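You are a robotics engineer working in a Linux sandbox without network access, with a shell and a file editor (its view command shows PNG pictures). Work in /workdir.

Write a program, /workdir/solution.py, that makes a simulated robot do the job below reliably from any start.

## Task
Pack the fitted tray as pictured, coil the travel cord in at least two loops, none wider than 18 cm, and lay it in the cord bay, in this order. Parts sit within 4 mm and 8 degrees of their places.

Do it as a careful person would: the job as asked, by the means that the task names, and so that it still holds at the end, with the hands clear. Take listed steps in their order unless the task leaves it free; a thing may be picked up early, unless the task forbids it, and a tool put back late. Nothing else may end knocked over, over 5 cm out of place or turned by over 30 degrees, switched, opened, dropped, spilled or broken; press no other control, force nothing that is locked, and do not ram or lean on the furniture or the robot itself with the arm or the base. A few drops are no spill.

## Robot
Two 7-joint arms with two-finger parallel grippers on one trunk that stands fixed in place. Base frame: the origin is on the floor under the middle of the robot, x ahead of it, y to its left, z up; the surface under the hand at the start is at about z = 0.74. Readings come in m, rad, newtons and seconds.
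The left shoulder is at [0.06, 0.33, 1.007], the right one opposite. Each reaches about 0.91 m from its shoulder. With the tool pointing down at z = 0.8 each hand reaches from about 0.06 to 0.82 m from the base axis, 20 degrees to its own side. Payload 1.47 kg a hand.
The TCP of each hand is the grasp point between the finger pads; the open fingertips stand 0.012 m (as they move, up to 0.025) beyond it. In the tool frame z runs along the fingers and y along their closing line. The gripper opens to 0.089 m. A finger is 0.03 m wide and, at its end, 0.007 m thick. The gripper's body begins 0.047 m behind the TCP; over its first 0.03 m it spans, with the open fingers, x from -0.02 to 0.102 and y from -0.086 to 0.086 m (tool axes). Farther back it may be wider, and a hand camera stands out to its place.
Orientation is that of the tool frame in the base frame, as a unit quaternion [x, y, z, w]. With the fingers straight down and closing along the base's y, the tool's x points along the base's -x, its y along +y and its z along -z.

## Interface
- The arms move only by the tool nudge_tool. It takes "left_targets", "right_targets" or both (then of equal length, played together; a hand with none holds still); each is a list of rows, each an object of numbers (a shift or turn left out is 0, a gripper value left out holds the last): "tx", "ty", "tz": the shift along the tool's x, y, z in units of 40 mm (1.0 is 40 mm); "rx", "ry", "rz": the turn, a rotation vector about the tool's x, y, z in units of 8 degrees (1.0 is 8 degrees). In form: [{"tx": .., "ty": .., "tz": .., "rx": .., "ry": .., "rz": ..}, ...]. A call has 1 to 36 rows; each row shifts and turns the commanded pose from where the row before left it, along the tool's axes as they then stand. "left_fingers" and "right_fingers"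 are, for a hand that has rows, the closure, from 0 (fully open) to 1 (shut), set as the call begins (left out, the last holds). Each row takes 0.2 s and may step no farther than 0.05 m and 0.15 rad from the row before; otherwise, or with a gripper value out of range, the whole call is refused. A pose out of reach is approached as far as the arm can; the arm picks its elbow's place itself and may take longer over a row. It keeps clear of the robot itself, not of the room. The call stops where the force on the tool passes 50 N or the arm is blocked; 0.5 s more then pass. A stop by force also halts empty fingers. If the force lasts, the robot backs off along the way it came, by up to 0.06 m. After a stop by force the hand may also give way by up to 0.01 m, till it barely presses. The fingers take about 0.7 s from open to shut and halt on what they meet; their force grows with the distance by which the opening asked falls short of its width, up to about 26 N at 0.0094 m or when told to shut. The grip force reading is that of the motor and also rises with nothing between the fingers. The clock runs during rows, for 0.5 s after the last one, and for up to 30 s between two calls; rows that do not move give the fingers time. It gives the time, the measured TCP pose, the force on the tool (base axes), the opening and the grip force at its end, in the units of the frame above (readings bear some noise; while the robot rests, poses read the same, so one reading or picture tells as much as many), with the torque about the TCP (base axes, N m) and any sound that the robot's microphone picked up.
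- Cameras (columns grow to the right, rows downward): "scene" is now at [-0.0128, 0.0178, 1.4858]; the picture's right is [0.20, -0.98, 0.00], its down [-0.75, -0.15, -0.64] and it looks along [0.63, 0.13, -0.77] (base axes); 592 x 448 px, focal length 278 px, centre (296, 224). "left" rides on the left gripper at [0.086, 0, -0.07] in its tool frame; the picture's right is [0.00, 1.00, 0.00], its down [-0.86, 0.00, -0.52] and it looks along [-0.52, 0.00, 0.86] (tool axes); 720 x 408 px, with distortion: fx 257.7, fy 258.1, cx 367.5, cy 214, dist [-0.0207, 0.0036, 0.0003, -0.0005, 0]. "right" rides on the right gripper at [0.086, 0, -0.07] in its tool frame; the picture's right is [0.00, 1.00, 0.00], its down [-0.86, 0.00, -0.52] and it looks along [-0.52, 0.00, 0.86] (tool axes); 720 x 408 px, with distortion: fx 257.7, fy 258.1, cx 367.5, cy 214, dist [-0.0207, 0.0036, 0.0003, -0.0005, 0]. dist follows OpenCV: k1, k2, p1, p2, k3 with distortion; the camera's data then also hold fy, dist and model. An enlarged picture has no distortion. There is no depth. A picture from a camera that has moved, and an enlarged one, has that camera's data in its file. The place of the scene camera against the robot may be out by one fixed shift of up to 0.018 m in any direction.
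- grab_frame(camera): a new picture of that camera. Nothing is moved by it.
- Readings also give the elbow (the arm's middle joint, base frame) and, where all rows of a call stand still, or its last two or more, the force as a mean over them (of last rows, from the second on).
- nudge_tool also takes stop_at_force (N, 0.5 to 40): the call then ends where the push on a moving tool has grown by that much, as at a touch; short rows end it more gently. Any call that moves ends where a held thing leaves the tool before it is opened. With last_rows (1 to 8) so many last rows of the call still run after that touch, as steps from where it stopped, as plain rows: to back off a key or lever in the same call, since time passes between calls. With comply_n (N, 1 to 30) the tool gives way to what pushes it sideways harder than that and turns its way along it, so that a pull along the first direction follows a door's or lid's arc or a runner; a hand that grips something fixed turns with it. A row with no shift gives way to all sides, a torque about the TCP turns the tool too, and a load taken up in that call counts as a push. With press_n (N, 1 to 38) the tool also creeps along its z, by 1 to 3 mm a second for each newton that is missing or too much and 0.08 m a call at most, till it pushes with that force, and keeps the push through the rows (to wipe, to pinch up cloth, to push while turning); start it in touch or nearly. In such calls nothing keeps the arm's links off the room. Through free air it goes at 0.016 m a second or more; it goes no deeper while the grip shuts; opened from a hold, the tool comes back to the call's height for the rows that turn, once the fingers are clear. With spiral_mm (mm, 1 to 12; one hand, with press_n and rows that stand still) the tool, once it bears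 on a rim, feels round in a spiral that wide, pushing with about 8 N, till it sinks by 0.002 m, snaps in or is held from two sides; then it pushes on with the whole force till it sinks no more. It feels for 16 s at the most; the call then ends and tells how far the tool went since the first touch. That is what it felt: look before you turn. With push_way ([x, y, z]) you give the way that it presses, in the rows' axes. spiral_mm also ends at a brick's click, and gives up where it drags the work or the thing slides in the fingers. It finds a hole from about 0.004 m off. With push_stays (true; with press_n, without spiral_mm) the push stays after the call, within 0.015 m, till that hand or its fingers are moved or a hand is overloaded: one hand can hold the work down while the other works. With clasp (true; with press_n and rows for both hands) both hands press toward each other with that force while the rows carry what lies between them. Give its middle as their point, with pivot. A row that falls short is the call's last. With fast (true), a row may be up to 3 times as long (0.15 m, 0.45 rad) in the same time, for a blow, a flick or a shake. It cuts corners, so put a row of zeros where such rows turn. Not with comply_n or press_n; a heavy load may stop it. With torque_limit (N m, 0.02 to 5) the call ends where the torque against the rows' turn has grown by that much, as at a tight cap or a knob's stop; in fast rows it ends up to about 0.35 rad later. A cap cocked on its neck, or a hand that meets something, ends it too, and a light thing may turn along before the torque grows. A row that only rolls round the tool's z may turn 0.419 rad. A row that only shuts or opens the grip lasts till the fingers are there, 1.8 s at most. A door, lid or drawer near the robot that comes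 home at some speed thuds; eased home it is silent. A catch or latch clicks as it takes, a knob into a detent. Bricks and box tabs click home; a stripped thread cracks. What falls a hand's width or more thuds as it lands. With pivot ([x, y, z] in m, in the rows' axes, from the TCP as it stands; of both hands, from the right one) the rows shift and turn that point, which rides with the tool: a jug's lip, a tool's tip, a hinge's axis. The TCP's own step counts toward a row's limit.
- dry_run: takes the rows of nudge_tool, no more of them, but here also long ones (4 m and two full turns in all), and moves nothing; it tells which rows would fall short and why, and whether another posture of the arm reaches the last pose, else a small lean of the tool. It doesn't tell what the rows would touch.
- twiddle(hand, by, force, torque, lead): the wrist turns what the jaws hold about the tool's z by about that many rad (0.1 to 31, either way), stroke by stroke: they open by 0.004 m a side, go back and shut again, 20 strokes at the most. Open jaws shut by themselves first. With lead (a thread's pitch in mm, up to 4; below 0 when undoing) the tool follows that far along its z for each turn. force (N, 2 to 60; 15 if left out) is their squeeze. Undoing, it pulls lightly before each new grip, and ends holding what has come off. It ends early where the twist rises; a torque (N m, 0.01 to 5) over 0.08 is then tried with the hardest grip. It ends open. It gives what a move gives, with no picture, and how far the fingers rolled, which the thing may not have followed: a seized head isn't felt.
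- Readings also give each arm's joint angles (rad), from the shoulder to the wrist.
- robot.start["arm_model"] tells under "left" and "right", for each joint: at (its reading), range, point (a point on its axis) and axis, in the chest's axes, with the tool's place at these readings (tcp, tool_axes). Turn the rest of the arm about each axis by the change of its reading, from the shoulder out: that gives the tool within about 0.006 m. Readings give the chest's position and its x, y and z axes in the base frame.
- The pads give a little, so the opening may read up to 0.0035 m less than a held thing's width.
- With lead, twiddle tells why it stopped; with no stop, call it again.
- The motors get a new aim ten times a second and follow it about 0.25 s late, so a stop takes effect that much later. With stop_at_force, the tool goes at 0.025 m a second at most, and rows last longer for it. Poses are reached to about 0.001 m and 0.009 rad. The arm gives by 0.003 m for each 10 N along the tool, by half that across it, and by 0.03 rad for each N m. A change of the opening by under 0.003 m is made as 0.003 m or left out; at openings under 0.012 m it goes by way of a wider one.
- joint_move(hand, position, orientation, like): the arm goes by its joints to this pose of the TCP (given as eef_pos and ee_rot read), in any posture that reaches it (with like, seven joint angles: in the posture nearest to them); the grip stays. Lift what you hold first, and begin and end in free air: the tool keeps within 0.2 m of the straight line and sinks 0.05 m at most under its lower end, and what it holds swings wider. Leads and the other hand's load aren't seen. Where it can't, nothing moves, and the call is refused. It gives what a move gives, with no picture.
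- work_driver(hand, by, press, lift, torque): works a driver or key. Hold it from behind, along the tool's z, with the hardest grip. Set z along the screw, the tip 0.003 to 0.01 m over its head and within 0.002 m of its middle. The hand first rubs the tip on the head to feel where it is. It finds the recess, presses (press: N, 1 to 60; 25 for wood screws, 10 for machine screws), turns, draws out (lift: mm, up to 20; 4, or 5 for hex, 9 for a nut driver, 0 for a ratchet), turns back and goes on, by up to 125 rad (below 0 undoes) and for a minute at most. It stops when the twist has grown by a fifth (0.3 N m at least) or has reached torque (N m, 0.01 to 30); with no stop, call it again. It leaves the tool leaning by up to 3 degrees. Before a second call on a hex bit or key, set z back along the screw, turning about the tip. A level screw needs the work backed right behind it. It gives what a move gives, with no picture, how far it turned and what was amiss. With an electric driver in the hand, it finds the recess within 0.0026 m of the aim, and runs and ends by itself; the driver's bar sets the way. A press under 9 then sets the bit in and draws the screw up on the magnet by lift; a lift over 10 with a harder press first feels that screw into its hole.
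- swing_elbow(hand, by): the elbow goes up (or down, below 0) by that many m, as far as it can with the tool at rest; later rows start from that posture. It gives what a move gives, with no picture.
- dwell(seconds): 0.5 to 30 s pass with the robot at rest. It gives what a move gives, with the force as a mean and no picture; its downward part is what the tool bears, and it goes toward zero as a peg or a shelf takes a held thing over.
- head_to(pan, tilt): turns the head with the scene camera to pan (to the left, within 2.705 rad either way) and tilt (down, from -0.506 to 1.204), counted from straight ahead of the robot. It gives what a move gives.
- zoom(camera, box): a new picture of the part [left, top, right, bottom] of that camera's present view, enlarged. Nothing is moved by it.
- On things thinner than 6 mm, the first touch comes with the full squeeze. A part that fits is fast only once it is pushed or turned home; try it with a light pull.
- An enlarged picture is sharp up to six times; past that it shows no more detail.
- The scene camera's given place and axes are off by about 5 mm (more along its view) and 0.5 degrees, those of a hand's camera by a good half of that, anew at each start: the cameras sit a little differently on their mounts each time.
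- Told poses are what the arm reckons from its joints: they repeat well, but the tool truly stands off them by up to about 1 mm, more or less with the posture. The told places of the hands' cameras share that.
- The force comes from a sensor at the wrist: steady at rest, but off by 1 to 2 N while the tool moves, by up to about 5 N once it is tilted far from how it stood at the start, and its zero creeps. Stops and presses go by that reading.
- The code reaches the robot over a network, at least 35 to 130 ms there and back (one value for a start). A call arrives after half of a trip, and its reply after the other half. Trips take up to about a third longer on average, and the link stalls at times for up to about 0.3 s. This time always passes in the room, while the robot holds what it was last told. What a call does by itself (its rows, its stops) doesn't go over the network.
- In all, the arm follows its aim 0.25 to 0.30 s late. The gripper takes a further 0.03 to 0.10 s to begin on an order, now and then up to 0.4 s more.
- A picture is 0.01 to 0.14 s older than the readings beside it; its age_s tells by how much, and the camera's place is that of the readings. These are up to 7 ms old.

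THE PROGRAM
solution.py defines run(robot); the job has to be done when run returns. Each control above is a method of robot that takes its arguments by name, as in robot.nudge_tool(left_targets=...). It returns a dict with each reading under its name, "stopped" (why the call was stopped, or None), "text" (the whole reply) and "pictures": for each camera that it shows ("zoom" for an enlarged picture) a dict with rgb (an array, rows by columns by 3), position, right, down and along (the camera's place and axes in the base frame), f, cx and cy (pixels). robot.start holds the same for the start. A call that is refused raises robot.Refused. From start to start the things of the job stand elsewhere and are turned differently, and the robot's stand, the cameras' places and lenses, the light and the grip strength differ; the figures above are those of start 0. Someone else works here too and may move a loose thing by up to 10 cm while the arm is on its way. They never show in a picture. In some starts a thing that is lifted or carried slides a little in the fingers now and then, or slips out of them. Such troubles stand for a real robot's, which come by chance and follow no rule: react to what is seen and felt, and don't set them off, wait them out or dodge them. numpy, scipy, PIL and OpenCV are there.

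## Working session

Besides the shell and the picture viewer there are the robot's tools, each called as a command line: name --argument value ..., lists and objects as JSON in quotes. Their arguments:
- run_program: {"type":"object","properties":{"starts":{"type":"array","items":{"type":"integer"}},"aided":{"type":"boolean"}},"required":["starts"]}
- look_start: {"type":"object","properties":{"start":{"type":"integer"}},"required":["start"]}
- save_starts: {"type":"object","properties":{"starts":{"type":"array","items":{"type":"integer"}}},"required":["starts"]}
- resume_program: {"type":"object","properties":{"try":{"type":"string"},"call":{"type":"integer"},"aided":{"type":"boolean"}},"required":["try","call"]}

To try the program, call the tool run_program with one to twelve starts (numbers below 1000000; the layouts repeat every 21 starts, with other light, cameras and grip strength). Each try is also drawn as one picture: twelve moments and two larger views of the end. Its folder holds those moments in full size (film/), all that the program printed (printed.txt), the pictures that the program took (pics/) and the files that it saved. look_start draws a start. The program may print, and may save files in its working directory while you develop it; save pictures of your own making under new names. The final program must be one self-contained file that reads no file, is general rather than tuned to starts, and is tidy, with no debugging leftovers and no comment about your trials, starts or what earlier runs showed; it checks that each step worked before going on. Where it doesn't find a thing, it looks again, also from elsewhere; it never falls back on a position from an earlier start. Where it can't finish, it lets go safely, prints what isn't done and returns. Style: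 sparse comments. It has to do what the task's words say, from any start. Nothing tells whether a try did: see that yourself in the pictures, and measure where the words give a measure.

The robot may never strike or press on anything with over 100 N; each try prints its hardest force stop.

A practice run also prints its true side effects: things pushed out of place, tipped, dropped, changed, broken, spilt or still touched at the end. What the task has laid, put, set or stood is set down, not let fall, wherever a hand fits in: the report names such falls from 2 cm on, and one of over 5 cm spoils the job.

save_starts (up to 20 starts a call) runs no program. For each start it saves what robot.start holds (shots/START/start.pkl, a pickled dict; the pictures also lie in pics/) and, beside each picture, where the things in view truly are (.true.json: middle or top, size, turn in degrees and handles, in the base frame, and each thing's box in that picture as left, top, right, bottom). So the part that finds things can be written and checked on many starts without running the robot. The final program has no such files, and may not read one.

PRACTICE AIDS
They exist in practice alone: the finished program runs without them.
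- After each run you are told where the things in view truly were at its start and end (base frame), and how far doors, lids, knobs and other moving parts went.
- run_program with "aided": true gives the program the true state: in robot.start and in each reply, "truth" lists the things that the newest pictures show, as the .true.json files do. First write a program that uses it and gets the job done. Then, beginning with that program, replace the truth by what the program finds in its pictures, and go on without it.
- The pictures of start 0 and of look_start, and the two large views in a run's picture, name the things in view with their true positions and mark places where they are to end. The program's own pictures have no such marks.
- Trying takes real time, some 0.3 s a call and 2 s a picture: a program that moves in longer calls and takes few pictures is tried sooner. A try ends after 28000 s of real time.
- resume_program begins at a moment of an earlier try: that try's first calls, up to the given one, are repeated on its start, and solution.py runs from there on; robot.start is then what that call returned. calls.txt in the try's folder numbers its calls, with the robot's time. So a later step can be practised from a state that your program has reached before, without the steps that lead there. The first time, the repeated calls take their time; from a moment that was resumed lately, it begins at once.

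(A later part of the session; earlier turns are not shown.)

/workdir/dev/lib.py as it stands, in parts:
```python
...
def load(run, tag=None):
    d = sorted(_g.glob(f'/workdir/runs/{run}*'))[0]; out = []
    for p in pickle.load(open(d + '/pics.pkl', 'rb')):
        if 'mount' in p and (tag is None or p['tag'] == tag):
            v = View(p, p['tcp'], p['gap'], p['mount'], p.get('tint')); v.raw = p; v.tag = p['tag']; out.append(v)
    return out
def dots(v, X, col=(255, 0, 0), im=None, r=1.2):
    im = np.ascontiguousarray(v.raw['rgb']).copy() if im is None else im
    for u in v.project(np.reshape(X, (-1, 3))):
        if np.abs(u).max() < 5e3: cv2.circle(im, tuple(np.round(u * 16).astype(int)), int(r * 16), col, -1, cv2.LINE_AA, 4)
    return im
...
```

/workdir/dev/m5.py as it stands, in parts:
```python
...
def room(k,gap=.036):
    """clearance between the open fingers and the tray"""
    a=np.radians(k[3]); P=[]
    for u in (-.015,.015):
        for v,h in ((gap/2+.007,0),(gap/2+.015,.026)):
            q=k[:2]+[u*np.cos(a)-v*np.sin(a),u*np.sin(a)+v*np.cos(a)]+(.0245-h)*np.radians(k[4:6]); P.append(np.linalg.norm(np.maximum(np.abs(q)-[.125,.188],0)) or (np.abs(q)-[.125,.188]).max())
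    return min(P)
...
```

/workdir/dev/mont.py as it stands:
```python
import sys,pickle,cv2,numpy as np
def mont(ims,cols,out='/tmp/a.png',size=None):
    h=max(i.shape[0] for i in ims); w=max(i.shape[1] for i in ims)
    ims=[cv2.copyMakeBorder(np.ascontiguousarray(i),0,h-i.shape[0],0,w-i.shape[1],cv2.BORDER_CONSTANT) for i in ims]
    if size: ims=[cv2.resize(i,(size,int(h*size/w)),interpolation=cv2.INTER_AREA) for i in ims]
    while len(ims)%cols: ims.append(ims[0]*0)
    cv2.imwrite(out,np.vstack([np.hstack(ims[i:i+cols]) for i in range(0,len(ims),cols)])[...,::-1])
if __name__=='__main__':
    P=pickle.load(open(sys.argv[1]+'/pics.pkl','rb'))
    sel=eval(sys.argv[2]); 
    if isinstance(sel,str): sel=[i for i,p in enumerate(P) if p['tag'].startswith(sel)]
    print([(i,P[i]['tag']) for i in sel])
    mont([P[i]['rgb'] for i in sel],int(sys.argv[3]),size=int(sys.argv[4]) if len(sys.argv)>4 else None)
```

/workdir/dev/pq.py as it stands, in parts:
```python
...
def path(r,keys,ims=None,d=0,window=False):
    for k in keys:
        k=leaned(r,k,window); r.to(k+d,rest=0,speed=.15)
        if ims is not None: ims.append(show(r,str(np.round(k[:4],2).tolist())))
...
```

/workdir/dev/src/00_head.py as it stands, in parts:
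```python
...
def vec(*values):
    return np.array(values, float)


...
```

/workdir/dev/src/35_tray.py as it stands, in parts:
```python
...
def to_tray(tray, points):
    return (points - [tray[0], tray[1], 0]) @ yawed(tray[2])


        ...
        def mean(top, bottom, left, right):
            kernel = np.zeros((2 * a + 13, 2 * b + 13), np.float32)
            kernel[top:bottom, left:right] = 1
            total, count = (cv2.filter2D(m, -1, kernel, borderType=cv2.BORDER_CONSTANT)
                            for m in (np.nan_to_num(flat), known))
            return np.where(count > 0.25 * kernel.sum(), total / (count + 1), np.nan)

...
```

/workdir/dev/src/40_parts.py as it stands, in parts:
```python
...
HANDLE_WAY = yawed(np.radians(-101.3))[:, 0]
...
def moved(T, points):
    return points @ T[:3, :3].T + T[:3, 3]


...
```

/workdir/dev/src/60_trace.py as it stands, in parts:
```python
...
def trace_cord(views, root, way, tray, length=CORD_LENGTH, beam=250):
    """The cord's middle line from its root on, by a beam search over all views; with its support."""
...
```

```bash
cd /workdir; for s in 8 11; do echo == $s; sed -n '/PACKED/,$p' runs/048_start$s/log.txt | cut -c1-230; done; echo == 10; sed -n '/PACKED/,$p' runs/048_start10/log.txt | cut -c1-230; echo == 9; grep -n -A28 "plan cap" runs/048_start9/log.txt | head -50 | cut -c1-200
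```

```text
== 8
PACKED at call 306 #88
trace 0.69 0.53 end [-0.1584 -0.327   0.7405] -28.0 plug [-0.1219 -0.3481  0.749 ] -29.0 0.39 #92
plug [ 0.7709 -0.0358  0.    ] 0.73 #93
stroke None [ 0.1 -0.4  0.8 40. ] [-0.3863  0.5478 -0.4   ] 0.3 [ 0.   0.7 -0.   1.6  0.   0.9 -0.7] 0.0259 #93
plug [ 0.0678 -0.3939  0.749 ] 16.0 0.5 #95
plug [-0.2824 -0.3748  0.    ] 0.89 #96
stroke None [ -0.3  -0.2   0.8 244. ] [-0.9  1.1 -0.8] 0.1 [-0.3 -0.3  1.1  2.9  0.6  0.5 -1. ] 0.0251 #96
trace 0.68 0.55 end [-0.3141 -0.2011  0.7439] 235.0 plug [-0.3336 -0.2348  0.749 ] -122.0 0.73 [0.6388] [0.0519] [ 0.3512 -0.1128  0.7461] [-119.4] [83.6] #100
shift [-0.002   0.0184 -0.    ] #100
plug [-0.2364 -0.2058  0.    ] 0.86 #101
stroke None [ -0.3  -0.2   0.8 238.1] [-0.0212 -0.6539 -0.1   ] 0.3 [ 0.6 -0.2  0.   2.9  0.   0.4 -0.4] 0.0259 #101
trace 0.68 0.54 end [-0.3131 -0.1741  0.746 ] 230.0 plug [-0.3379 -0.2026  0.749 ] -132.0 0.74 [0.6169] [0.0399] [ 0.3446 -0.0926  0.7433] [-120.5] [81.4] #105
touch 0.74 #105
pinch 0.0049 27.8 #105
stroke None [ -0.2  -0.3   0.9 -85. ] [-0.4048 -0.3003  0.2   ] 0.3 [-0.2  0.3  0.5  2.   3.  -0.9  1.9] 0.0049 #105
stroke None [ -0.2  -0.1   0.8 185. ] [ 1.6 -0.7 -0.6] 0.4 [ 0.3  0.2  0.4  2.5 -0.1  0.5  0.7] 0.0049 #105
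lower [-230.3  -99.2  785.   185. ] [[48, -13, 28], [20, -7, 37], [-9, 0, 40]] #107
stroke None [ -0.2  -0.1   0.8 185. ] [-0.3279  0.1432 -0.4   ] 0.4 [ 0.3  0.2  0.4  2.3 -0.2  0.6  0.7] 0.0049 #107
lower [-232.1  -80.9  777.   185. ] [[30, 4, 23], [0, 0, 20], [-30, 0, 17]] #109
stroke None [ -0.2  -0.1   0.8 185. ] [0.2042 0.3914 0.2   ] 0.5 [ 0.4  0.3  0.4  2.3 -0.2  0.6  0.8] 0.0049 #109
touch 0.74 #111
pinch 0.0059 16.1 #111
pinch 0.0051 22.6 #111
stroke None [ -0.2  -0.1   0.8 200. ] [ 0.8606 -0.518   0.1496] 0.2 [ 0.5  0.3  0.3  2.2 -0.4  0.8  0.8] 0.0051 #111
lead [56.  31.9 67.2] #113
lower [-172.6  -93.1  785.   185. ] [[58, 29, 59], [42, 18, 37], [40, 4, 11]] #115
stroke None [ -0.2  -0.1   0.8 185. ] [-1.4  1.3 -0.7] 0.3 [ 0.3  0.4  0.3  2.2 -0.2  0.6  0.7] 0.0049 #115
lower [ -63.6 -162.8  777.   185. ] [[117, 72, 37], [103, 99, 34], [90, 125, 31]] #117
== 11
PACKED at call 336 #97
trace 0.71 0.55 end [-0.1697 -0.3337  0.7428] -24.0 plug [-0.1368 -0.3493  0.749 ] -25.0 0.39 #101
plug [ 0.2827 -0.0455  0.    ] 0.74 #102
stroke None [ 0.1 -0.4  0.8 40. ] [ 1.   0.  -0.3] 0.3 [-0.1  0.9  0.1  1.2 -0.1  1.  -0.6] 0.026 #102
plug [ 0.0682 -0.3937  0.749 ] 16.0 0.51 #104
plug [ 0.4392 -0.4493  0.    ] 0.87 #105
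stroke None [ -0.3  -0.2   0.8 244. ] [-0.7  0.3 -1.1] 0.3 [-0.6 -0.1  1.2  2.8  0.3  0.5 -0.8] 0.026 #105
trace 0.71 0.56 end [-0.3154 -0.1981  0.746 ] 239.0 plug [-0.3333 -0.2315  0.749 ] -119.0 0.72 [0.6269] [0.0559] [ 0.4002 -0.1026  0.7442] [-118.4] [86.7] #109
touch 0.74 #109
pinch 0.0051 5.8 #109
pinch 0.0047 21.6 #109
stroke None [ -0.2  -0.3   0.9 -85. ] [0.3284 0.5974 0.8   ] 0.3 [-0.2  0.5  0.5  1.7  2.9 -1.   1.9] 0.0047 #109
stroke None [ -0.2  -0.1   0.8 185. ] [-0.5859 -0.4029  0.    ] 0.3 [ 0.2  0.3  0.4  2.3 -0.2  0.6  0.7] 0.0047 #109
lower [-242.2  -88.3  785.   184.9] [[40, -22, 30], [11, -18, 36], [-17, -10, 43]] #111
stroke None [ -0.2  -0.1   0.8 184.9] [ 0.7219  0.0534 -0.3   ] 0.3 [ 0.3  0.4  0.4  2.2 -0.2  0.6  0.7] 0.0047 #111
lower [-239.1  -70.8  777.   184.9] [[33, 1, 29], [4, 1, 37], [-26, 0, 39]] #113
stroke None [ -0.2  -0.1   0.8 184.9] [0.1972 0.2341 0.4   ] 0.3 [ 0.4  0.4  0.4  2.2 -0.2  0.6  0.8] 0.0047 #113
touch 0.7401 #115
pinch 0.0044 28.0 #115
stroke None [ -0.2  -0.1   0.8 200. ] [0.0092 0.0973 0.2496] 0.2 [ 0.5  0.4  0.3  2.  -0.5  0.9  0.7] 0.0044 #115
lead [57.7 29.2 68.5] #117
lower [-191.6  -60.6  785.   184.9] [[45, 11, 32], [39, 2, 5], [44, 0, -24]] #119
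stroke None [ -0.2  -0.1   0.8 184.9] [-0.7  0.7 -1.1] 0.5 [ 0.4  0.5  0.3  2.  -0.2  0.7  0.7] 0.0044 #119
lower [ -82.  -171.9  777.   184.9] [[111, 112, 37], [100, 139, 37], [89, 167, 37]] #121
== 10
PACKED at call 310 #92
trace 0.66 0.5 end [-0.2 -0.2  1. ] -11.0 plug [-0.2486 -0.27    0.749 ] 144.0 0.05 #96
plug [-0.4  3.2  0. ] 0.09 #97
== 9
84:plan cap right 0.82 tilt 18 spin 15 [0.7156 0.0885 0.7943] #57
85-confirm cap [0.0343 0.7912 0.    ] 0.0 0.96 1.0 #58
86-gripped cap right 0.0276 0.028 [0.5555 0.3595 0.443 ] 24.2 #58
87-first [ 0.1437 -0.2259  0.0861] [-0.      0.0472  0.    ] 0.76 #59
88-LOST cap stopped in row 7 (.. the held thing left the tool; the commanded  0.0 [ 0.6334 -0.2261  0.7717] #59
89-confirm cap [-2.9 -4.1  0. ] 0.0 0.0 0.03 #63
90-TRUEAT cap [0.636, -0.282, 0.754] 90 -37.0 #63
91-search cap [ 0.6351 -0.2799  0.74  ] 0.46 #63
92-confirm brush [-0.299   0.6493  0.    ] -0.0 0.82 0.78 #63
93-seated? cap [ -80.4 -368.4  -54.3] 0.0 #63
94:plan cap right 0.3 tilt 1 spin 0 [ 0.5865 -0.0363  0.745 ] #63
95-confirm cap [ 1.6 -4.4  0. ] 0.0 0.89 0.76 #64
96-gripped cap right 0.0357 0.028 [-0.1404  0.4371 -0.6323] 24.1 #64
97-confirm brush [ 0.1732 -0.4945  0.    ] 0.1 0.84 0.82 #68
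98-confirm cap [5.  3.1 0. ] 0.0 0.87 0.54 #68
99-TRUEAT cap [0.643, -0.283, 0.754] 90 -39.0 #68
100-search cap [ 0.6419 -0.2813  0.74  ] 0.48 #68
101-seated? cap [ -73.7 -369.8  -54.3] 0.0 #68
102:plan cap right 0.3 tilt 1 spin 0 [ 0.5865 -0.0363  0.745 ] #68
103-confirm cap [ 1.8 -4.2  0. ] 0.0 0.9 0.75 #69
104-gripped cap right 0.0357 0.028 [-0.8387 -0.3555 -0.4323] 24.0 #69
105-confirm brush [0.3034 0.0497 0.    ] -0.1 0.85 0.76 #73
106-confirm cap [1.3 0.1 0. ] 0.0 0.87 0.58 #73
107-seated? cap [ -70.6 -374.   -54.3] 0.0 #73
108:plan cap right 0.3 tilt 1 spin 0 [ 0.5865 -0.0363  0.745 ] #73
109-confirm cap [ 2.2 -4.   0. ] 0.0 0.89 0.75 #74
110-gripped cap right 0.0357 0.028 [-0.6533 -0.4332 -0.2323] 24.1 #74
111-confirm brush [-0.3369 -0.3342  0.    ] -0.0 0.83 0.8 #78
112-confirm cap [-4.5  3.1  0. ] 0.0 0.88 0.5 #78
113-TRUEAT cap [0.644, -0.288, 0.754] 90 -34.0 #78
114-search cap [ 0.6432 -0.287   0.74  ] 0.47 #78
115-seated? cap [ -72.4 -375.5  -54.3] 0.0 #78
116:plan cap right 0.3 tilt 1 spin 0 [ 0.5865 -0.0363  0.745 ] #78
117-confirm cap [-0.1 -2.2  0. ] 0.0 0.91 0.66 #79
118-gripped cap right 0.0357 0.028 [ 0.2149 -0.5238 -0.0323] 23.7 #79
119-confirm brush [0.1618 0.3893 0.    ] 0.0 0.83 0.81 #83
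120-confirm cap [ 2.7 -1.3  0. ] 0.0 0.88 0.51 #83
121-TRUEAT cap [0.647, -0.292, 0.754] 89 -33.0 #83
122-search cap [ 0.6456 -0.2903  0.74  ] 0.44 #83
123-search cap [ 0.6399 -0.2833  0.74  ] 0.2 #86
124-search cap [ 0.6457 -0.29    0.74  ] 0.46 #90
125-seated? cap [ -69.8 -378.6  -54.3] 0.0 #90
126:plan cap right 0.3 tilt 1 spin 0 [ 0.5865 -0.0363  0.745 ] #90
127-confirm cap [ 2.7 -3.7  0. ] 0.0 0.88 0.7 #91
128-gripped cap right 0.0357 0.028 [ 0.2866  0.4213 -0.1323] 23.7 #91
129-confirm brush [-0.1582 -0.0432  0.    ] 0.1 0.83 0.8 #95
130-confirm cap [-2.3  1.6  0. ] 0.0 0.87 0.57 #95
131-seated? cap [ -69.4 -380.6  -54.3] 0.0 #95
132:plan cap right 0.3 tilt 1 spin 0 [ 0.5865 -0.0363  0.745 ] #95
133-confirm cap [ 3.1 -3.5  0. ] 0.0 0.88 0.72 #96
```

```bash
cd /workdir && cat dev/cw.py dev/lib.py dev/rect.py
```

```text
from lib import *
# cw.py RUN tag i0 i1 [cols] [width]
run,tag=sys.argv[1:3]; d=sorted(__import__('glob').glob(f'/workdir/runs/{run}*'))[0]; P=[p for p in pickle.load(open(d+'/pics.pkl','rb')) if p['tag'] in tag.split(',')][int(sys.argv[3]):int(sys.argv[4])]
c=int(sys.argv[5]) if len(sys.argv)>5 else 4; w=int(sys.argv[6]) if len(sys.argv)>6 else 450; ims=[cv2.resize(p['rgb'],(w,w*17//30),interpolation=cv2.INTER_AREA) for p in P]
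for i,m in enumerate(ims): cv2.putText(m,str(i+int(sys.argv[3])),(5,15),0,.55,(255,255,0),1)
while len(ims)%c: ims.append(ims[0]*0)
cv2.imwrite('/tmp/a.png',np.vstack([np.hstack(ims[i:i+c]) for i in range(0,len(ims),c)])[...,::-1])
import glob as _g, os as _o
for _f in sorted(_g.glob('/workdir/dev/src/*.py')): exec(compile(open(_f).read(), _f, 'exec'))
import pickle, time, sys
from mont import mont
np.set_printoptions(precision=4, suppress=True, linewidth=200)
def load(run, tag=None):
    d = sorted(_g.glob(f'/workdir/runs/{run}*'))[0]; out = []
    for p in pickle.load(open(d + '/pics.pkl', 'rb')):
        if 'mount' in p and (tag is None or p['tag'] == tag):
            v = View(p, p['tcp'], p['gap'], p['mount'], p.get('tint')); v.raw = p; v.tag = p['tag']; out.append(v)
    return out
def dots(v, X, col=(255, 0, 0), im=None, r=1.2):
    im = np.ascontiguousarray(v.raw['rgb']).copy() if im is None else im
    for u in v.project(np.reshape(X, (-1, 3))):
        if np.abs(u).max() < 5e3: cv2.circle(im, tuple(np.round(u * 16).astype(int)), int(r * 16), col, -1, cv2.LINE_AA, 4)
    return im
def fakestart():
    return pickle.load(open('/workdir/shots/0/start.pkl', 'rb'))
def log(*a): pass
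from lib import *
# rect.py RUN tag idx,idx [z]  : top views in the tray frame
run,tag=sys.argv[1:3]; d=sorted(__import__('glob').glob(f'/workdir/runs/{run}*'))[0]; P=[p for p in pickle.load(open(d+'/pics.pkl','rb')) if p['tag'] in tag.split(',')]
z=float(sys.argv[4]) if len(sys.argv)>4 else .7425; st=d.split('start')[-1]; tray=pickle.load(open(f'/workdir/runs/027_start{st}/room.pkl','rb'))[0]; S=1300; ims=[]
x0,x1,y0,y1=eval(sys.argv[5]) if len(sys.argv)>5 else (-.32,.06,-.36,.04)
for i in eval(sys.argv[3]+','):
    p=P[i]; v=View(p,p['tcp'],p['gap'],p['mount']); X,Y=np.meshgrid(np.arange(x1,x0,-1/S),np.arange(y1,y0,-1/S),indexing='ij')
    im=sample(np.asarray(p['rgb'],np.float32),v.project(from_tray(tray,np.stack([X,Y,0*X+z],-1))),0); im=(255*(im/255)**.7).astype(np.uint8)
    for g in np.arange(-.4,.2,.05):
        a,b=int((x1-g)*S),int((y1-g)*S); cv2.putText(im,f'{g:.2f}',(0,a),0,.35,(255,255,0),1); cv2.putText(im,f'{g:.2f}',(b,10),0,.35,(255,255,0),1)
        for h in np.arange(-.4,.2,.05): cv2.circle(im,(int((y1-h)*S),a),1,(255,0,0),-1)
    ims.append(im)
c=min(3,len(ims))
while len(ims)%c: ims.append(ims[0]*0)
cv2.imwrite('/tmp/a.png',np.vstack([np.hstack(ims[i:i+c]) for i in range(0,len(ims),c)])[...,::-1])
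```

```bash
cd /workdir && python3 dev/cw.py 048_start8 w 0 12 4 450 && cp /tmp/a.png /tmp/b.png && python3 dev/cw.py 048_start11 w 0 12 4 450
```

```text
(no output)
```

View /tmp/b.png

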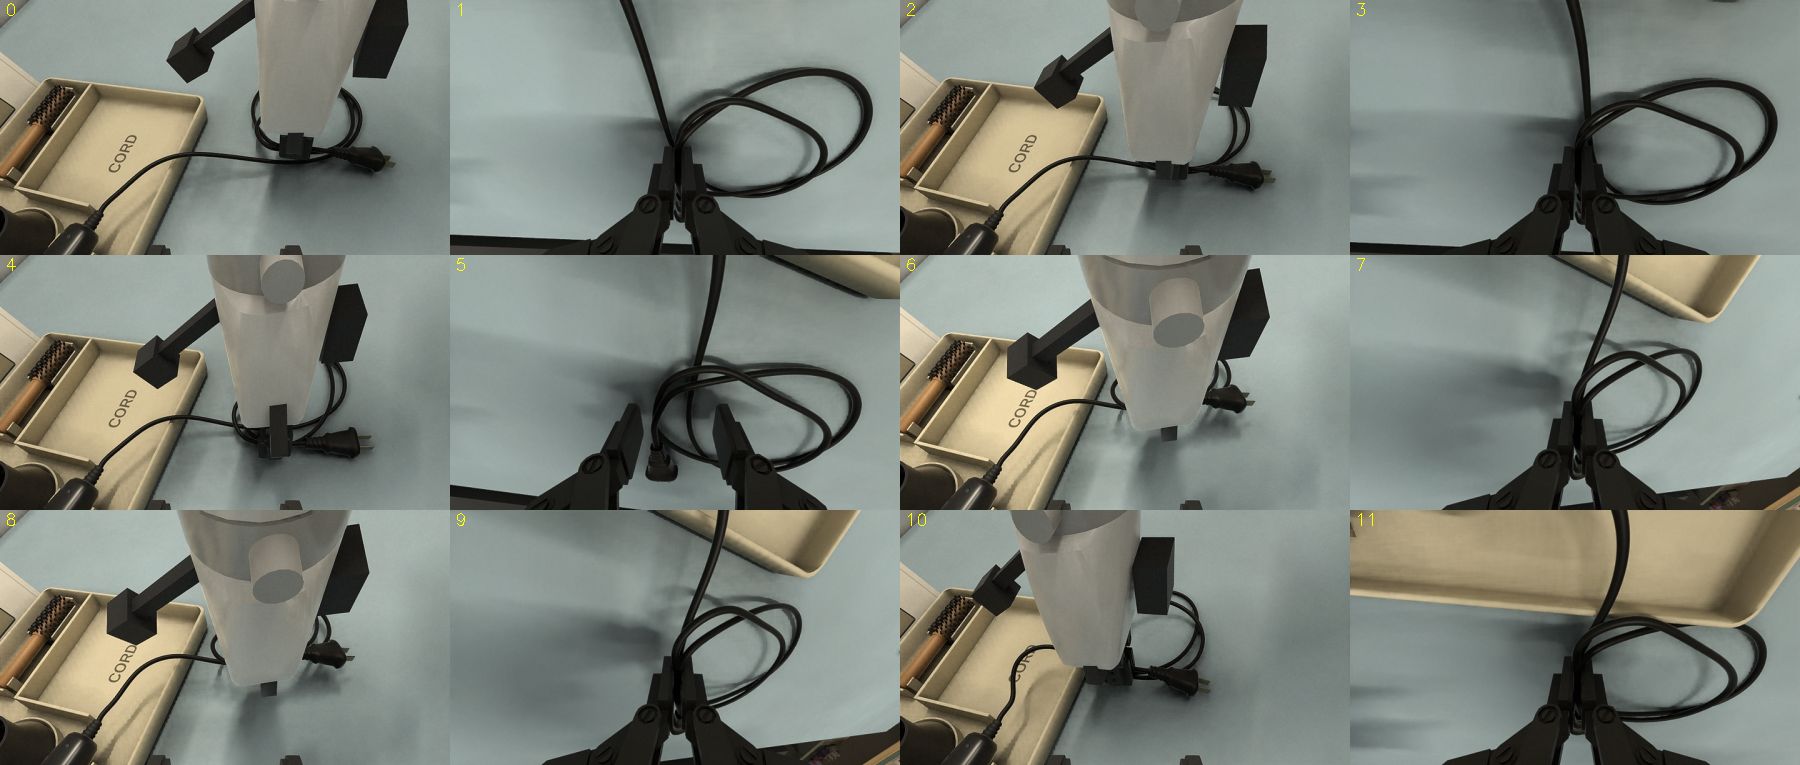

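View /tmp/a.png

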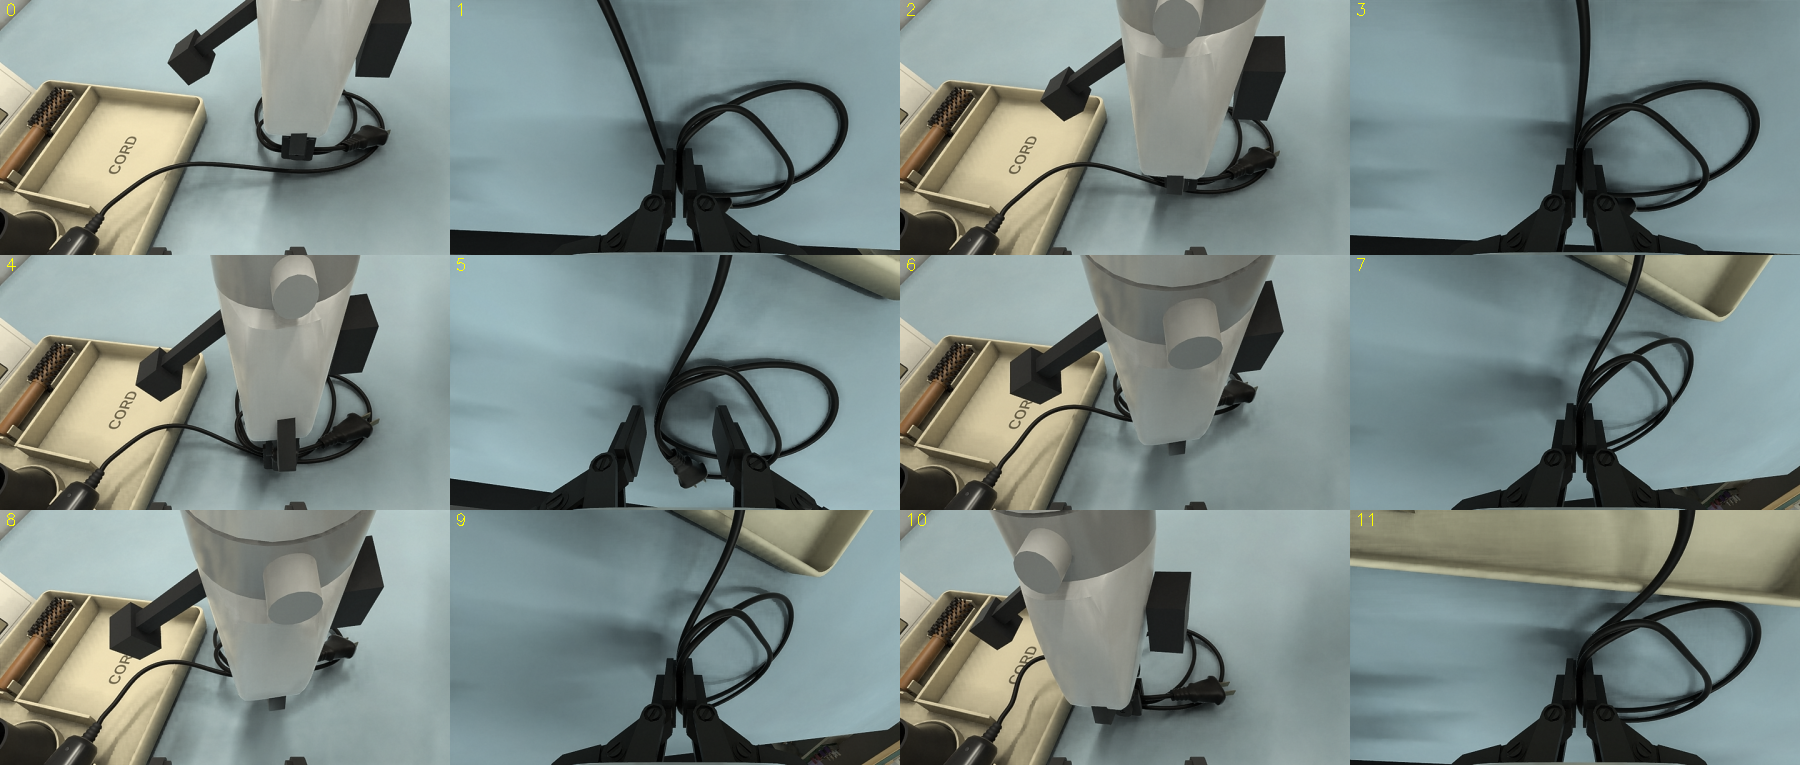

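```bash
cd /workdir && cat > dev/t_lead.py <<'EOF'
from lib import *
import glob
def ctx(run):
    d=sorted(glob.glob(f'/workdir/runs/{run}*'))[0]; f=d+'/room.pkl'
    if not _o.path.exists(f): f='/workdir/runs/027_start'+d.split('start')[-1]+'/room.pkl'
    return pickle.load(open(f,'rb'))[:2]
import os as _o
def tr(vs,tray,parts,**k):
    d=parts['dryer']; return trace_cord(vs,moved(d,vec(.054,0,0)+.136*HANDLE_WAY),d[:3,:3]@HANDLE_WAY,tray*[1,1,0],**k)
if __name__=='__main__':
  ims=[]
  for run,i in eval(sys.argv[1]):
    tray,parts=ctx(run); V=load(run,'w'); vs=V[i:i+2]; print(run,i,'tcp',to_tray(tray,vs[1].tcp))
    for L in eval(sys.argv[2]):
        c,s=tr(vs,tray,parts,length=L); print('  ',L,s.mean().round(2),s.min().round(2),(to_tray(tray,c[[6,9,12,-1]])*1000).round().astype(int).tolist(), ((c[-1]-vs[1].tcp)@vs[1].tool*1000).round())
    ims+= [cv2.resize(dots(v,c,r=2),(450,255),interpolation=cv2.INTER_AREA) for v in vs]
  while len(ims)%4: ims.append(ims[0]*0)
  cv2.imwrite('/tmp/a.png',np.vstack([np.hstack(ims[i:i+4]) for i in range(0,len(ims),4)])[...,::-1])
EOF
grep -H "^lead" runs/0*/log.txt; python3 dev/t_lead.py "[('048_start8',0),('048_start8',2),('048_start8',6),('048_start11',0),('048_start11',2),('048_start11',6),('043',6),('038',6)]" "[.13,.15,.18]"
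```

```text
runs/038_start2/log.txt:lead [22.2 11.8 64.7] #18
runs/041_start2/log.txt:lead [31.3  9.6 66.8] #8
runs/042_start2/log.txt:lead [166.3  -1.4  66.3] #8
runs/043_start2/log.txt:lead [22.9  0.2 14.1] #8
runs/048_start11/log.txt:lead [57.7 29.2 68.5] #117
runs/048_start8/log.txt:lead [56.  31.9 67.2] #113
048_start8 0 tcp [-0.2484 -0.1257  0.7894]
   0.13 0.67 0.66 [[-104, -52, 783], [-116, -78, 776], [-130, -101, 762], [-134, -108, 757]] [115.  -8.  33.]
   0.15 0.7 0.65 [[-104, -52, 783], [-123, -75, 783], [-146, -93, 776], [-173, -102, 769]] [ 77. -17.  21.]
   0.18 0.74 0.65 [[-104, -52, 783], [-123, -75, 783], [-146, -93, 776], [-201, -109, 761]] [ 48. -13.  28.]
048_start8 2 tcp [-0.2306 -0.0991  0.7846]
   0.13 0.71 0.64 [[-102, -52, 781], [-119, -76, 778], [-143, -92, 770], [-152, -95, 767]] [79.  3. 17.]
   0.15 0.73 0.64 [[-102, -52, 781], [-119, -76, 778], [-143, -92, 770], [-171, -98, 763]] [59.  5. 22.]
   0.18 0.77 0.64 [[-102, -52, 781], [-119, -76, 778], [-143, -92, 770], [-200, -104, 756]] [30.  7. 28.]
048_start8 6 tcp [-0.2198 -0.1     0.7994]
   0.13 0.65 0.64 [[-81, -56, 771], [-83, -85, 765], [-90, -111, 752], [-93, -118, 746]] [113.  44.  68.]
   0.15 0.63 0.43 [[-81, -56, 771], [-83, -85, 765], [-95, -110, 755], [-119, -125, 745]] [86. 42. 68.]
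   0.18 0.61 0.42 [[-81, -56, 771], [-83, -85, 765], [-97, -110, 756], [-151, -126, 743]] [56. 32. 67.]
048_start11 0 tcp [-0.2506 -0.1254  0.79  ]
   0.13 0.7 0.66 [[-108, -50, 781], [-130, -70, 780], [-155, -85, 773], [-165, -88, 771]] [ 89. -29.  19.]
   0.15 0.73 0.66 [[-108, -50, 781], [-130, -70, 780], [-156, -85, 773], [-184, -93, 767]] [ 69. -26.  23.]
   0.18 0.76 0.66 [[-108, -50, 781], [-130, -70, 780], [-156, -85, 773], [-212, -100, 760]] [ 41. -22.  30.]
048_start11 2 tcp [-0.2415 -0.0882  0.7847]
   0.13 0.71 0.66 [[-106, -49, 783], [-126, -71, 780], [-151, -84, 771], [-161, -84, 770]] [81.  3. 14.]
   0.15 0.74 0.66 [[-106, -49, 783], [-126, -71, 780], [-151, -84, 771], [-180, -85, 765]] [61.  3. 20.]
   0.18 0.77 0.66 [[-106, -49, 783], [-126, -71, 780], [-151, -84, 771], [-210, -84, 758]] [32. -1. 26.]
048_start11 6 tcp [-0.2276 -0.0893  0.7995]
   0.13 0.66 0.64 [[-86, -54, 778], [-89, -82, 768], [-96, -107, 752], [-99, -114, 746]] [112.  51.  69.]
   0.15 0.64 0.45 [[-86, -54, 778], [-90, -82, 768], [-102, -106, 755], [-126, -119, 742]] [85. 46. 72.]
   0.18 0.66 0.47 [[-86, -54, 778], [-90, -82, 768], [-102, -106, 755], [-157, -113, 741]] [58. 29. 68.]
043 6 tcp [-0.2175 -0.0939  0.8299]
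   0.13 0.75 0.65 [[-96, -51, 795], [-111, -76, 801], [-138, -86, 805], [-148, -87, 806]] [67. 20. 24.]
   0.15 0.78 0.65 [[-96, -51, 795], [-111, -76, 801], [-138, -86, 805], [-168, -83, 809]] [50.  9. 20.]
   0.18 0.81 0.65 [[-96, -51, 795], [-111, -76, 801], [-138, -87, 805], [-196, -85, 816]] [23.  0. 14.]
038 6 tcp [-0.0858 -0.1633  0.7995]
   0.13 0.89 0.67 [[-93, -55, 782], [-103, -83, 785], [-114, -111, 784], [-117, -120, 782]] [49. 22. 17.]
   0.15 0.89 0.67 [[-93, -55, 782], [-103, -83, 785], [-114, -111, 784], [-124, -139, 778]] [46.  2. 22.]
   0.18 0.91 0.67 [[-93, -55, 782], [-103, -83, 785], [-114, -111, 784], [-128, -166, 766]] [ 35. -23.  34.]
```

View /tmp/a.png

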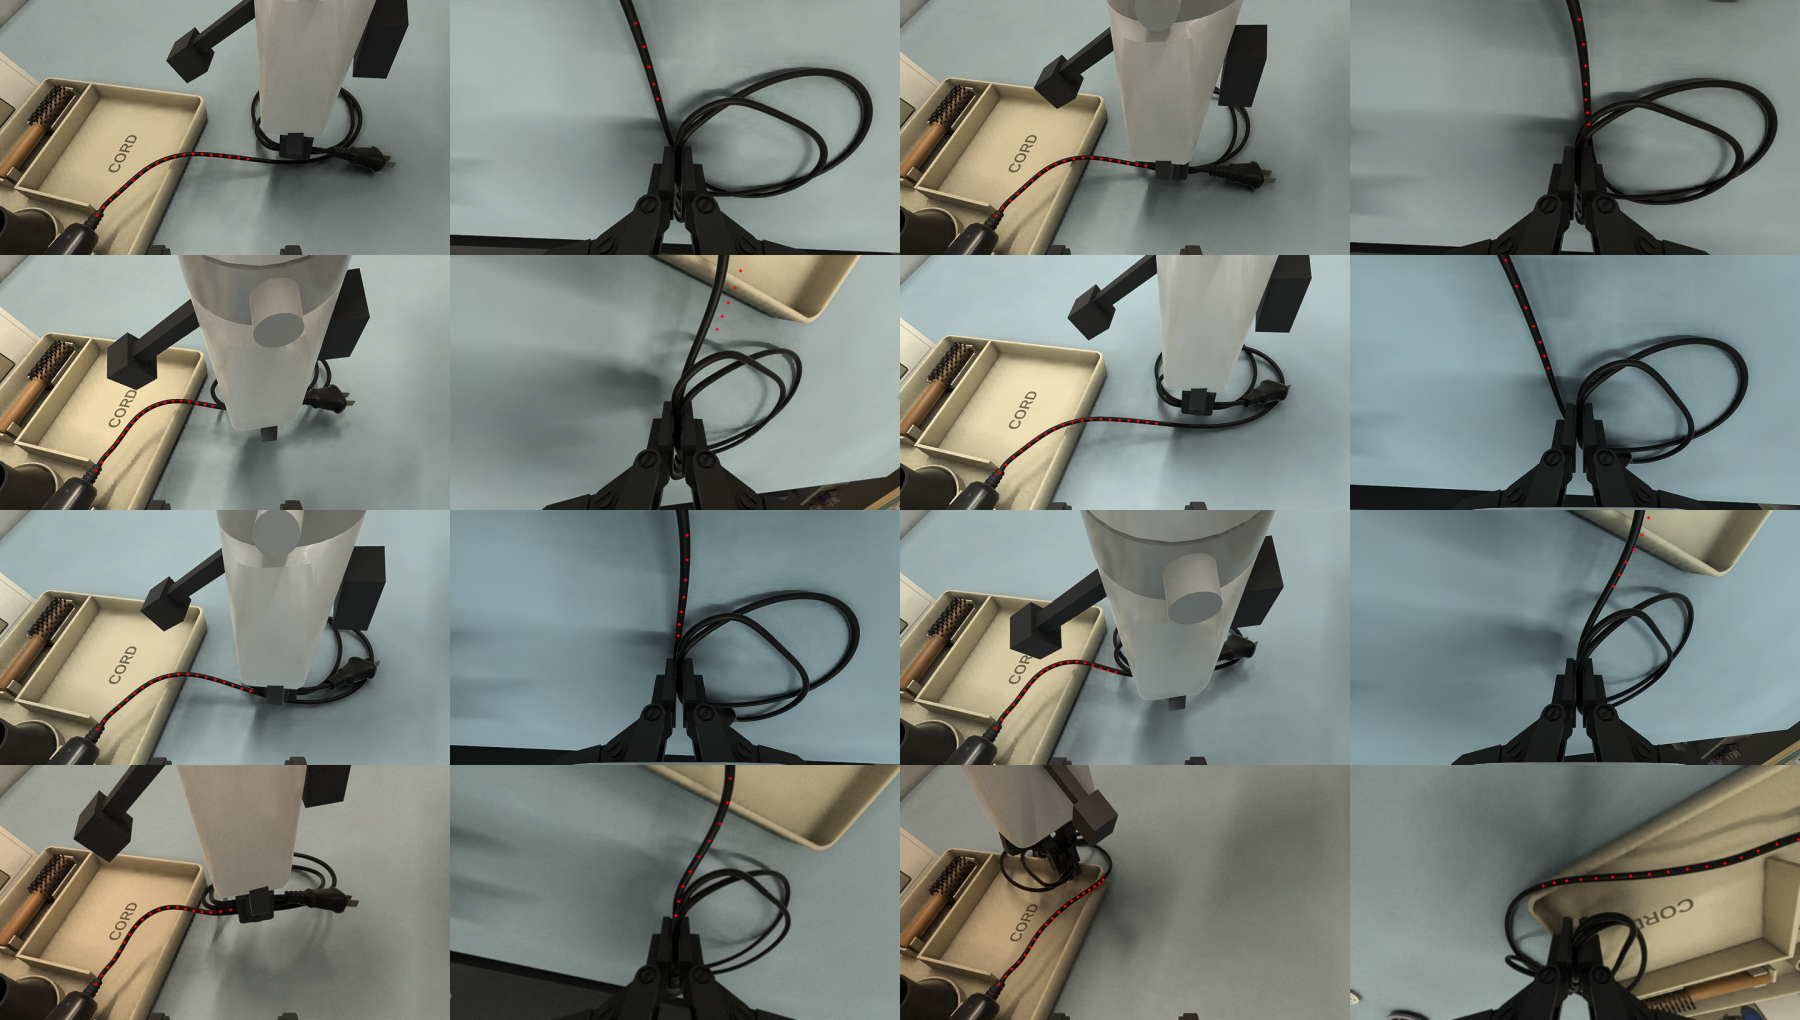

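```bash
cd /workdir && sed -i 's/c,s=tr(vs,tray,parts,length=L);/t=time.time(); c,s=tr(vs,tray,parts,length=L,beam=int(sys.argv[3]));/; s/print(.  .,L,/print("  ",round(time.time()-t,1),L,/' dev/t_lead.py && python3 dev/t_lead.py "[('048_start8',0),('048_start8',2),('048_start8',6),('048_start11',0),('048_start11',2),('048_start11',6),('043',6),('041',6),('042',6),('038',16)]" "[.18]" 2500
```

```text
048_start8 0 tcp [-0.2484 -0.1257  0.7894]
   1.0 0.18 0.74 0.65 [[-104, -52, 783], [-121, -76, 781], [-145, -93, 775], [-201, -109, 762]] [ 48. -13.  27.]
048_start8 2 tcp [-0.2306 -0.0991  0.7846]
   1.0 0.18 0.78 0.64 [[-104, -56, 781], [-123, -78, 778], [-148, -93, 770], [-204, -106, 754]] [26.  9. 31.]
048_start8 6 tcp [-0.2198 -0.1     0.7994]
   1.0 0.18 0.77 0.64 [[-90, -56, 783], [-104, -82, 783], [-131, -94, 783], [-185, -87, 799]] [37. -0.  1.]
048_start11 0 tcp [-0.2506 -0.1254  0.79  ]
   1.0 0.18 0.76 0.66 [[-108, -50, 781], [-130, -70, 780], [-156, -85, 773], [-212, -100, 760]] [ 41. -22.  30.]
048_start11 2 tcp [-0.2415 -0.0882  0.7847]
   1.0 0.18 0.78 0.65 [[-106, -49, 783], [-127, -70, 782], [-153, -83, 773], [-211, -85, 759]] [31. -0. 25.]
048_start11 6 tcp [-0.2276 -0.0893  0.7995]
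   1.0 0.18 0.78 0.63 [[-87, -54, 779], [-103, -79, 781], [-130, -90, 781], [-190, -84, 784]] [38.  4. 17.]
043 6 tcp [-0.2175 -0.0939  0.8299]
   1.0 0.18 0.8 0.63 [[-91, -54, 788], [-107, -77, 798], [-134, -85, 807], [-194, -84, 813]] [26. -0. 16.]
041 6 tcp [-0.1953 -0.1477  0.8299]
   1.0 0.18 0.79 0.65 [[-93, -56, 783], [-104, -84, 783], [-119, -109, 779], [-163, -146, 763]] [30. 10. 67.]
042 6 tcp [-0.1509 -0.177   0.8304]
   0.9 0.18 0.75 0.23 [[-125, -33, 776], [-150, -49, 769], [-177, -59, 761], [-231, -81, 748]] [ -39. -119.   82.]Traceback (most recent call last):
  File "/workdir/dev/t_lead.py", line 13, in <module>
    tray,parts=ctx(run); V=load(run,'w'); vs=V[i:i+2]; print(run,i,'tcp',to_tray(tray,vs[1].tcp))
                                                                                      ~~^^^
IndexError: list index out of range
```

View /tmp/a.png

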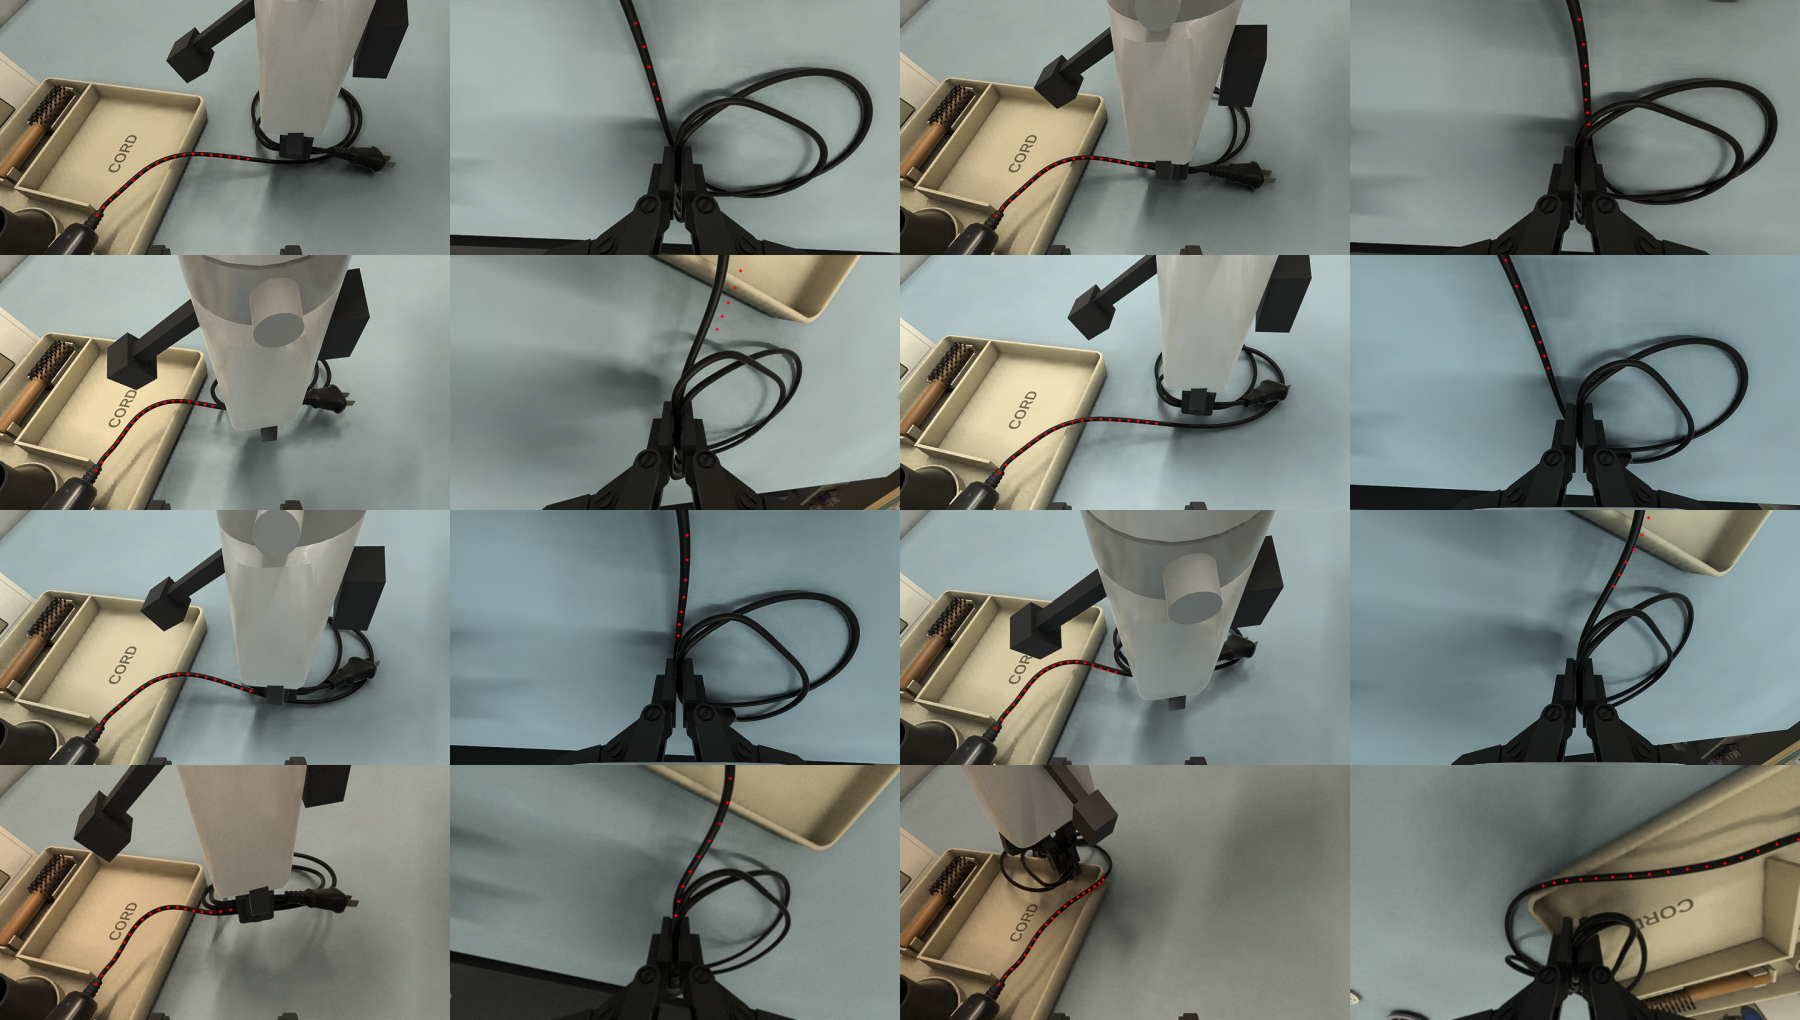

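```bash
cd /workdir && cat > dev/t_tr.py <<'EOF'
from t_lead import *
run,tag=sys.argv[1:3]; tray,parts=ctx(run); vs=load(run,tag)[:4]
t=time.time(); c,s=tr(vs,tray,parts,beam=int(sys.argv[3]) if len(sys.argv)>3 else 250); print(time.time()-t,s.round(2))
ims=[cv2.resize(dots(v,c,r=2),(720,408)) for v in vs]
cv2.imwrite('/tmp/a.png',np.vstack([np.hstack(ims[i:i+2]) for i in range(0,len(ims),2)])[...,::-1])
EOF
python3 dev/t_tr.py 048_start10 a; grep -n "" runs/048_start8/calls.txt | tail -22 | cut -c1-150; tail -14 runs/048_start11/calls.txt | cut -c1-150
```

```text
1.3605608940124512 [0.74 0.68 0.67 0.65 0.67 0.69 0.72 0.66 0.63 0.6  0.58 0.59 0.6  0.69 0.66 0.65 0.68 0.71 0.69 0.7  0.71 0.7  0.72 0.71 0.68 0.69 0.68 0.67 0.68 0.68 0.7  0.69 0.7  0.69 0.68 0.71 0.72 0.73 0.71
 0.72 0.71 0.69 0.68 0.69 0.69 0.69 0.69 0.7  0.67 0.7  0.72 0.68 0.7  0.69 0.71 0.68 0.69 0.71 0.72 0.72 0.72 0.72 0.71 0.71 0.72 0.7  0.67 0.65 0.71 0.74 0.77 0.75 0.75 0.73 0.73 0.7  0.67 0.63
 0.65 0.66 0.66 0.69 0.66 0.65 0.64 0.6  0.55 0.51 0.53 0.56 0.56 0.56 0.56 0.56 0.56 0.57 0.56 0.57 0.5  0.61 0.6  0.51 0.54 0.54 0.52 0.51 0.52 0.53 0.55 0.54]
421:421 723.4 s nudge_tool
422:422 724.6 s nudge_tool
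423:423 725.9 s nudge_tool
424:424 726.0 s zoom
425:425 726.0 s zoom
426:426 730.1 s nudge_tool
427:427 731.4 s nudge_tool
428:428 732.1 s nudge_tool
429:429 733.4 s nudge_tool
430:430 734.7 s nudge_tool
431:431 736.0 s nudge_tool
432:432 736.7 s nudge_tool
433:433 738.0 s nudge_tool
434:434 739.0 s nudge_tool
435:435 740.2 s nudge_tool
436:436 740.3 s zoom
437:437 740.3 s zoom
438:438 740.6 s zoom
439:439 740.6 s zoom
440:440 743.0 s nudge_tool
441:441 743.1 s zoom
442:442 743.1 s zoom
435 766.6 s nudge_tool
436 767.5 s nudge_tool
437 768.9 s nudge_tool
438 769.9 s nudge_tool
439 771.3 s nudge_tool
440 772.2 s nudge_tool
441 773.4 s nudge_tool
442 773.5 s zoom
443 773.6 s zoom
444 773.9 s zoom
445 774.0 s zoom
446 775.6 s nudge_tool
447 775.7 s zoom
448 775.8 s zoom
```

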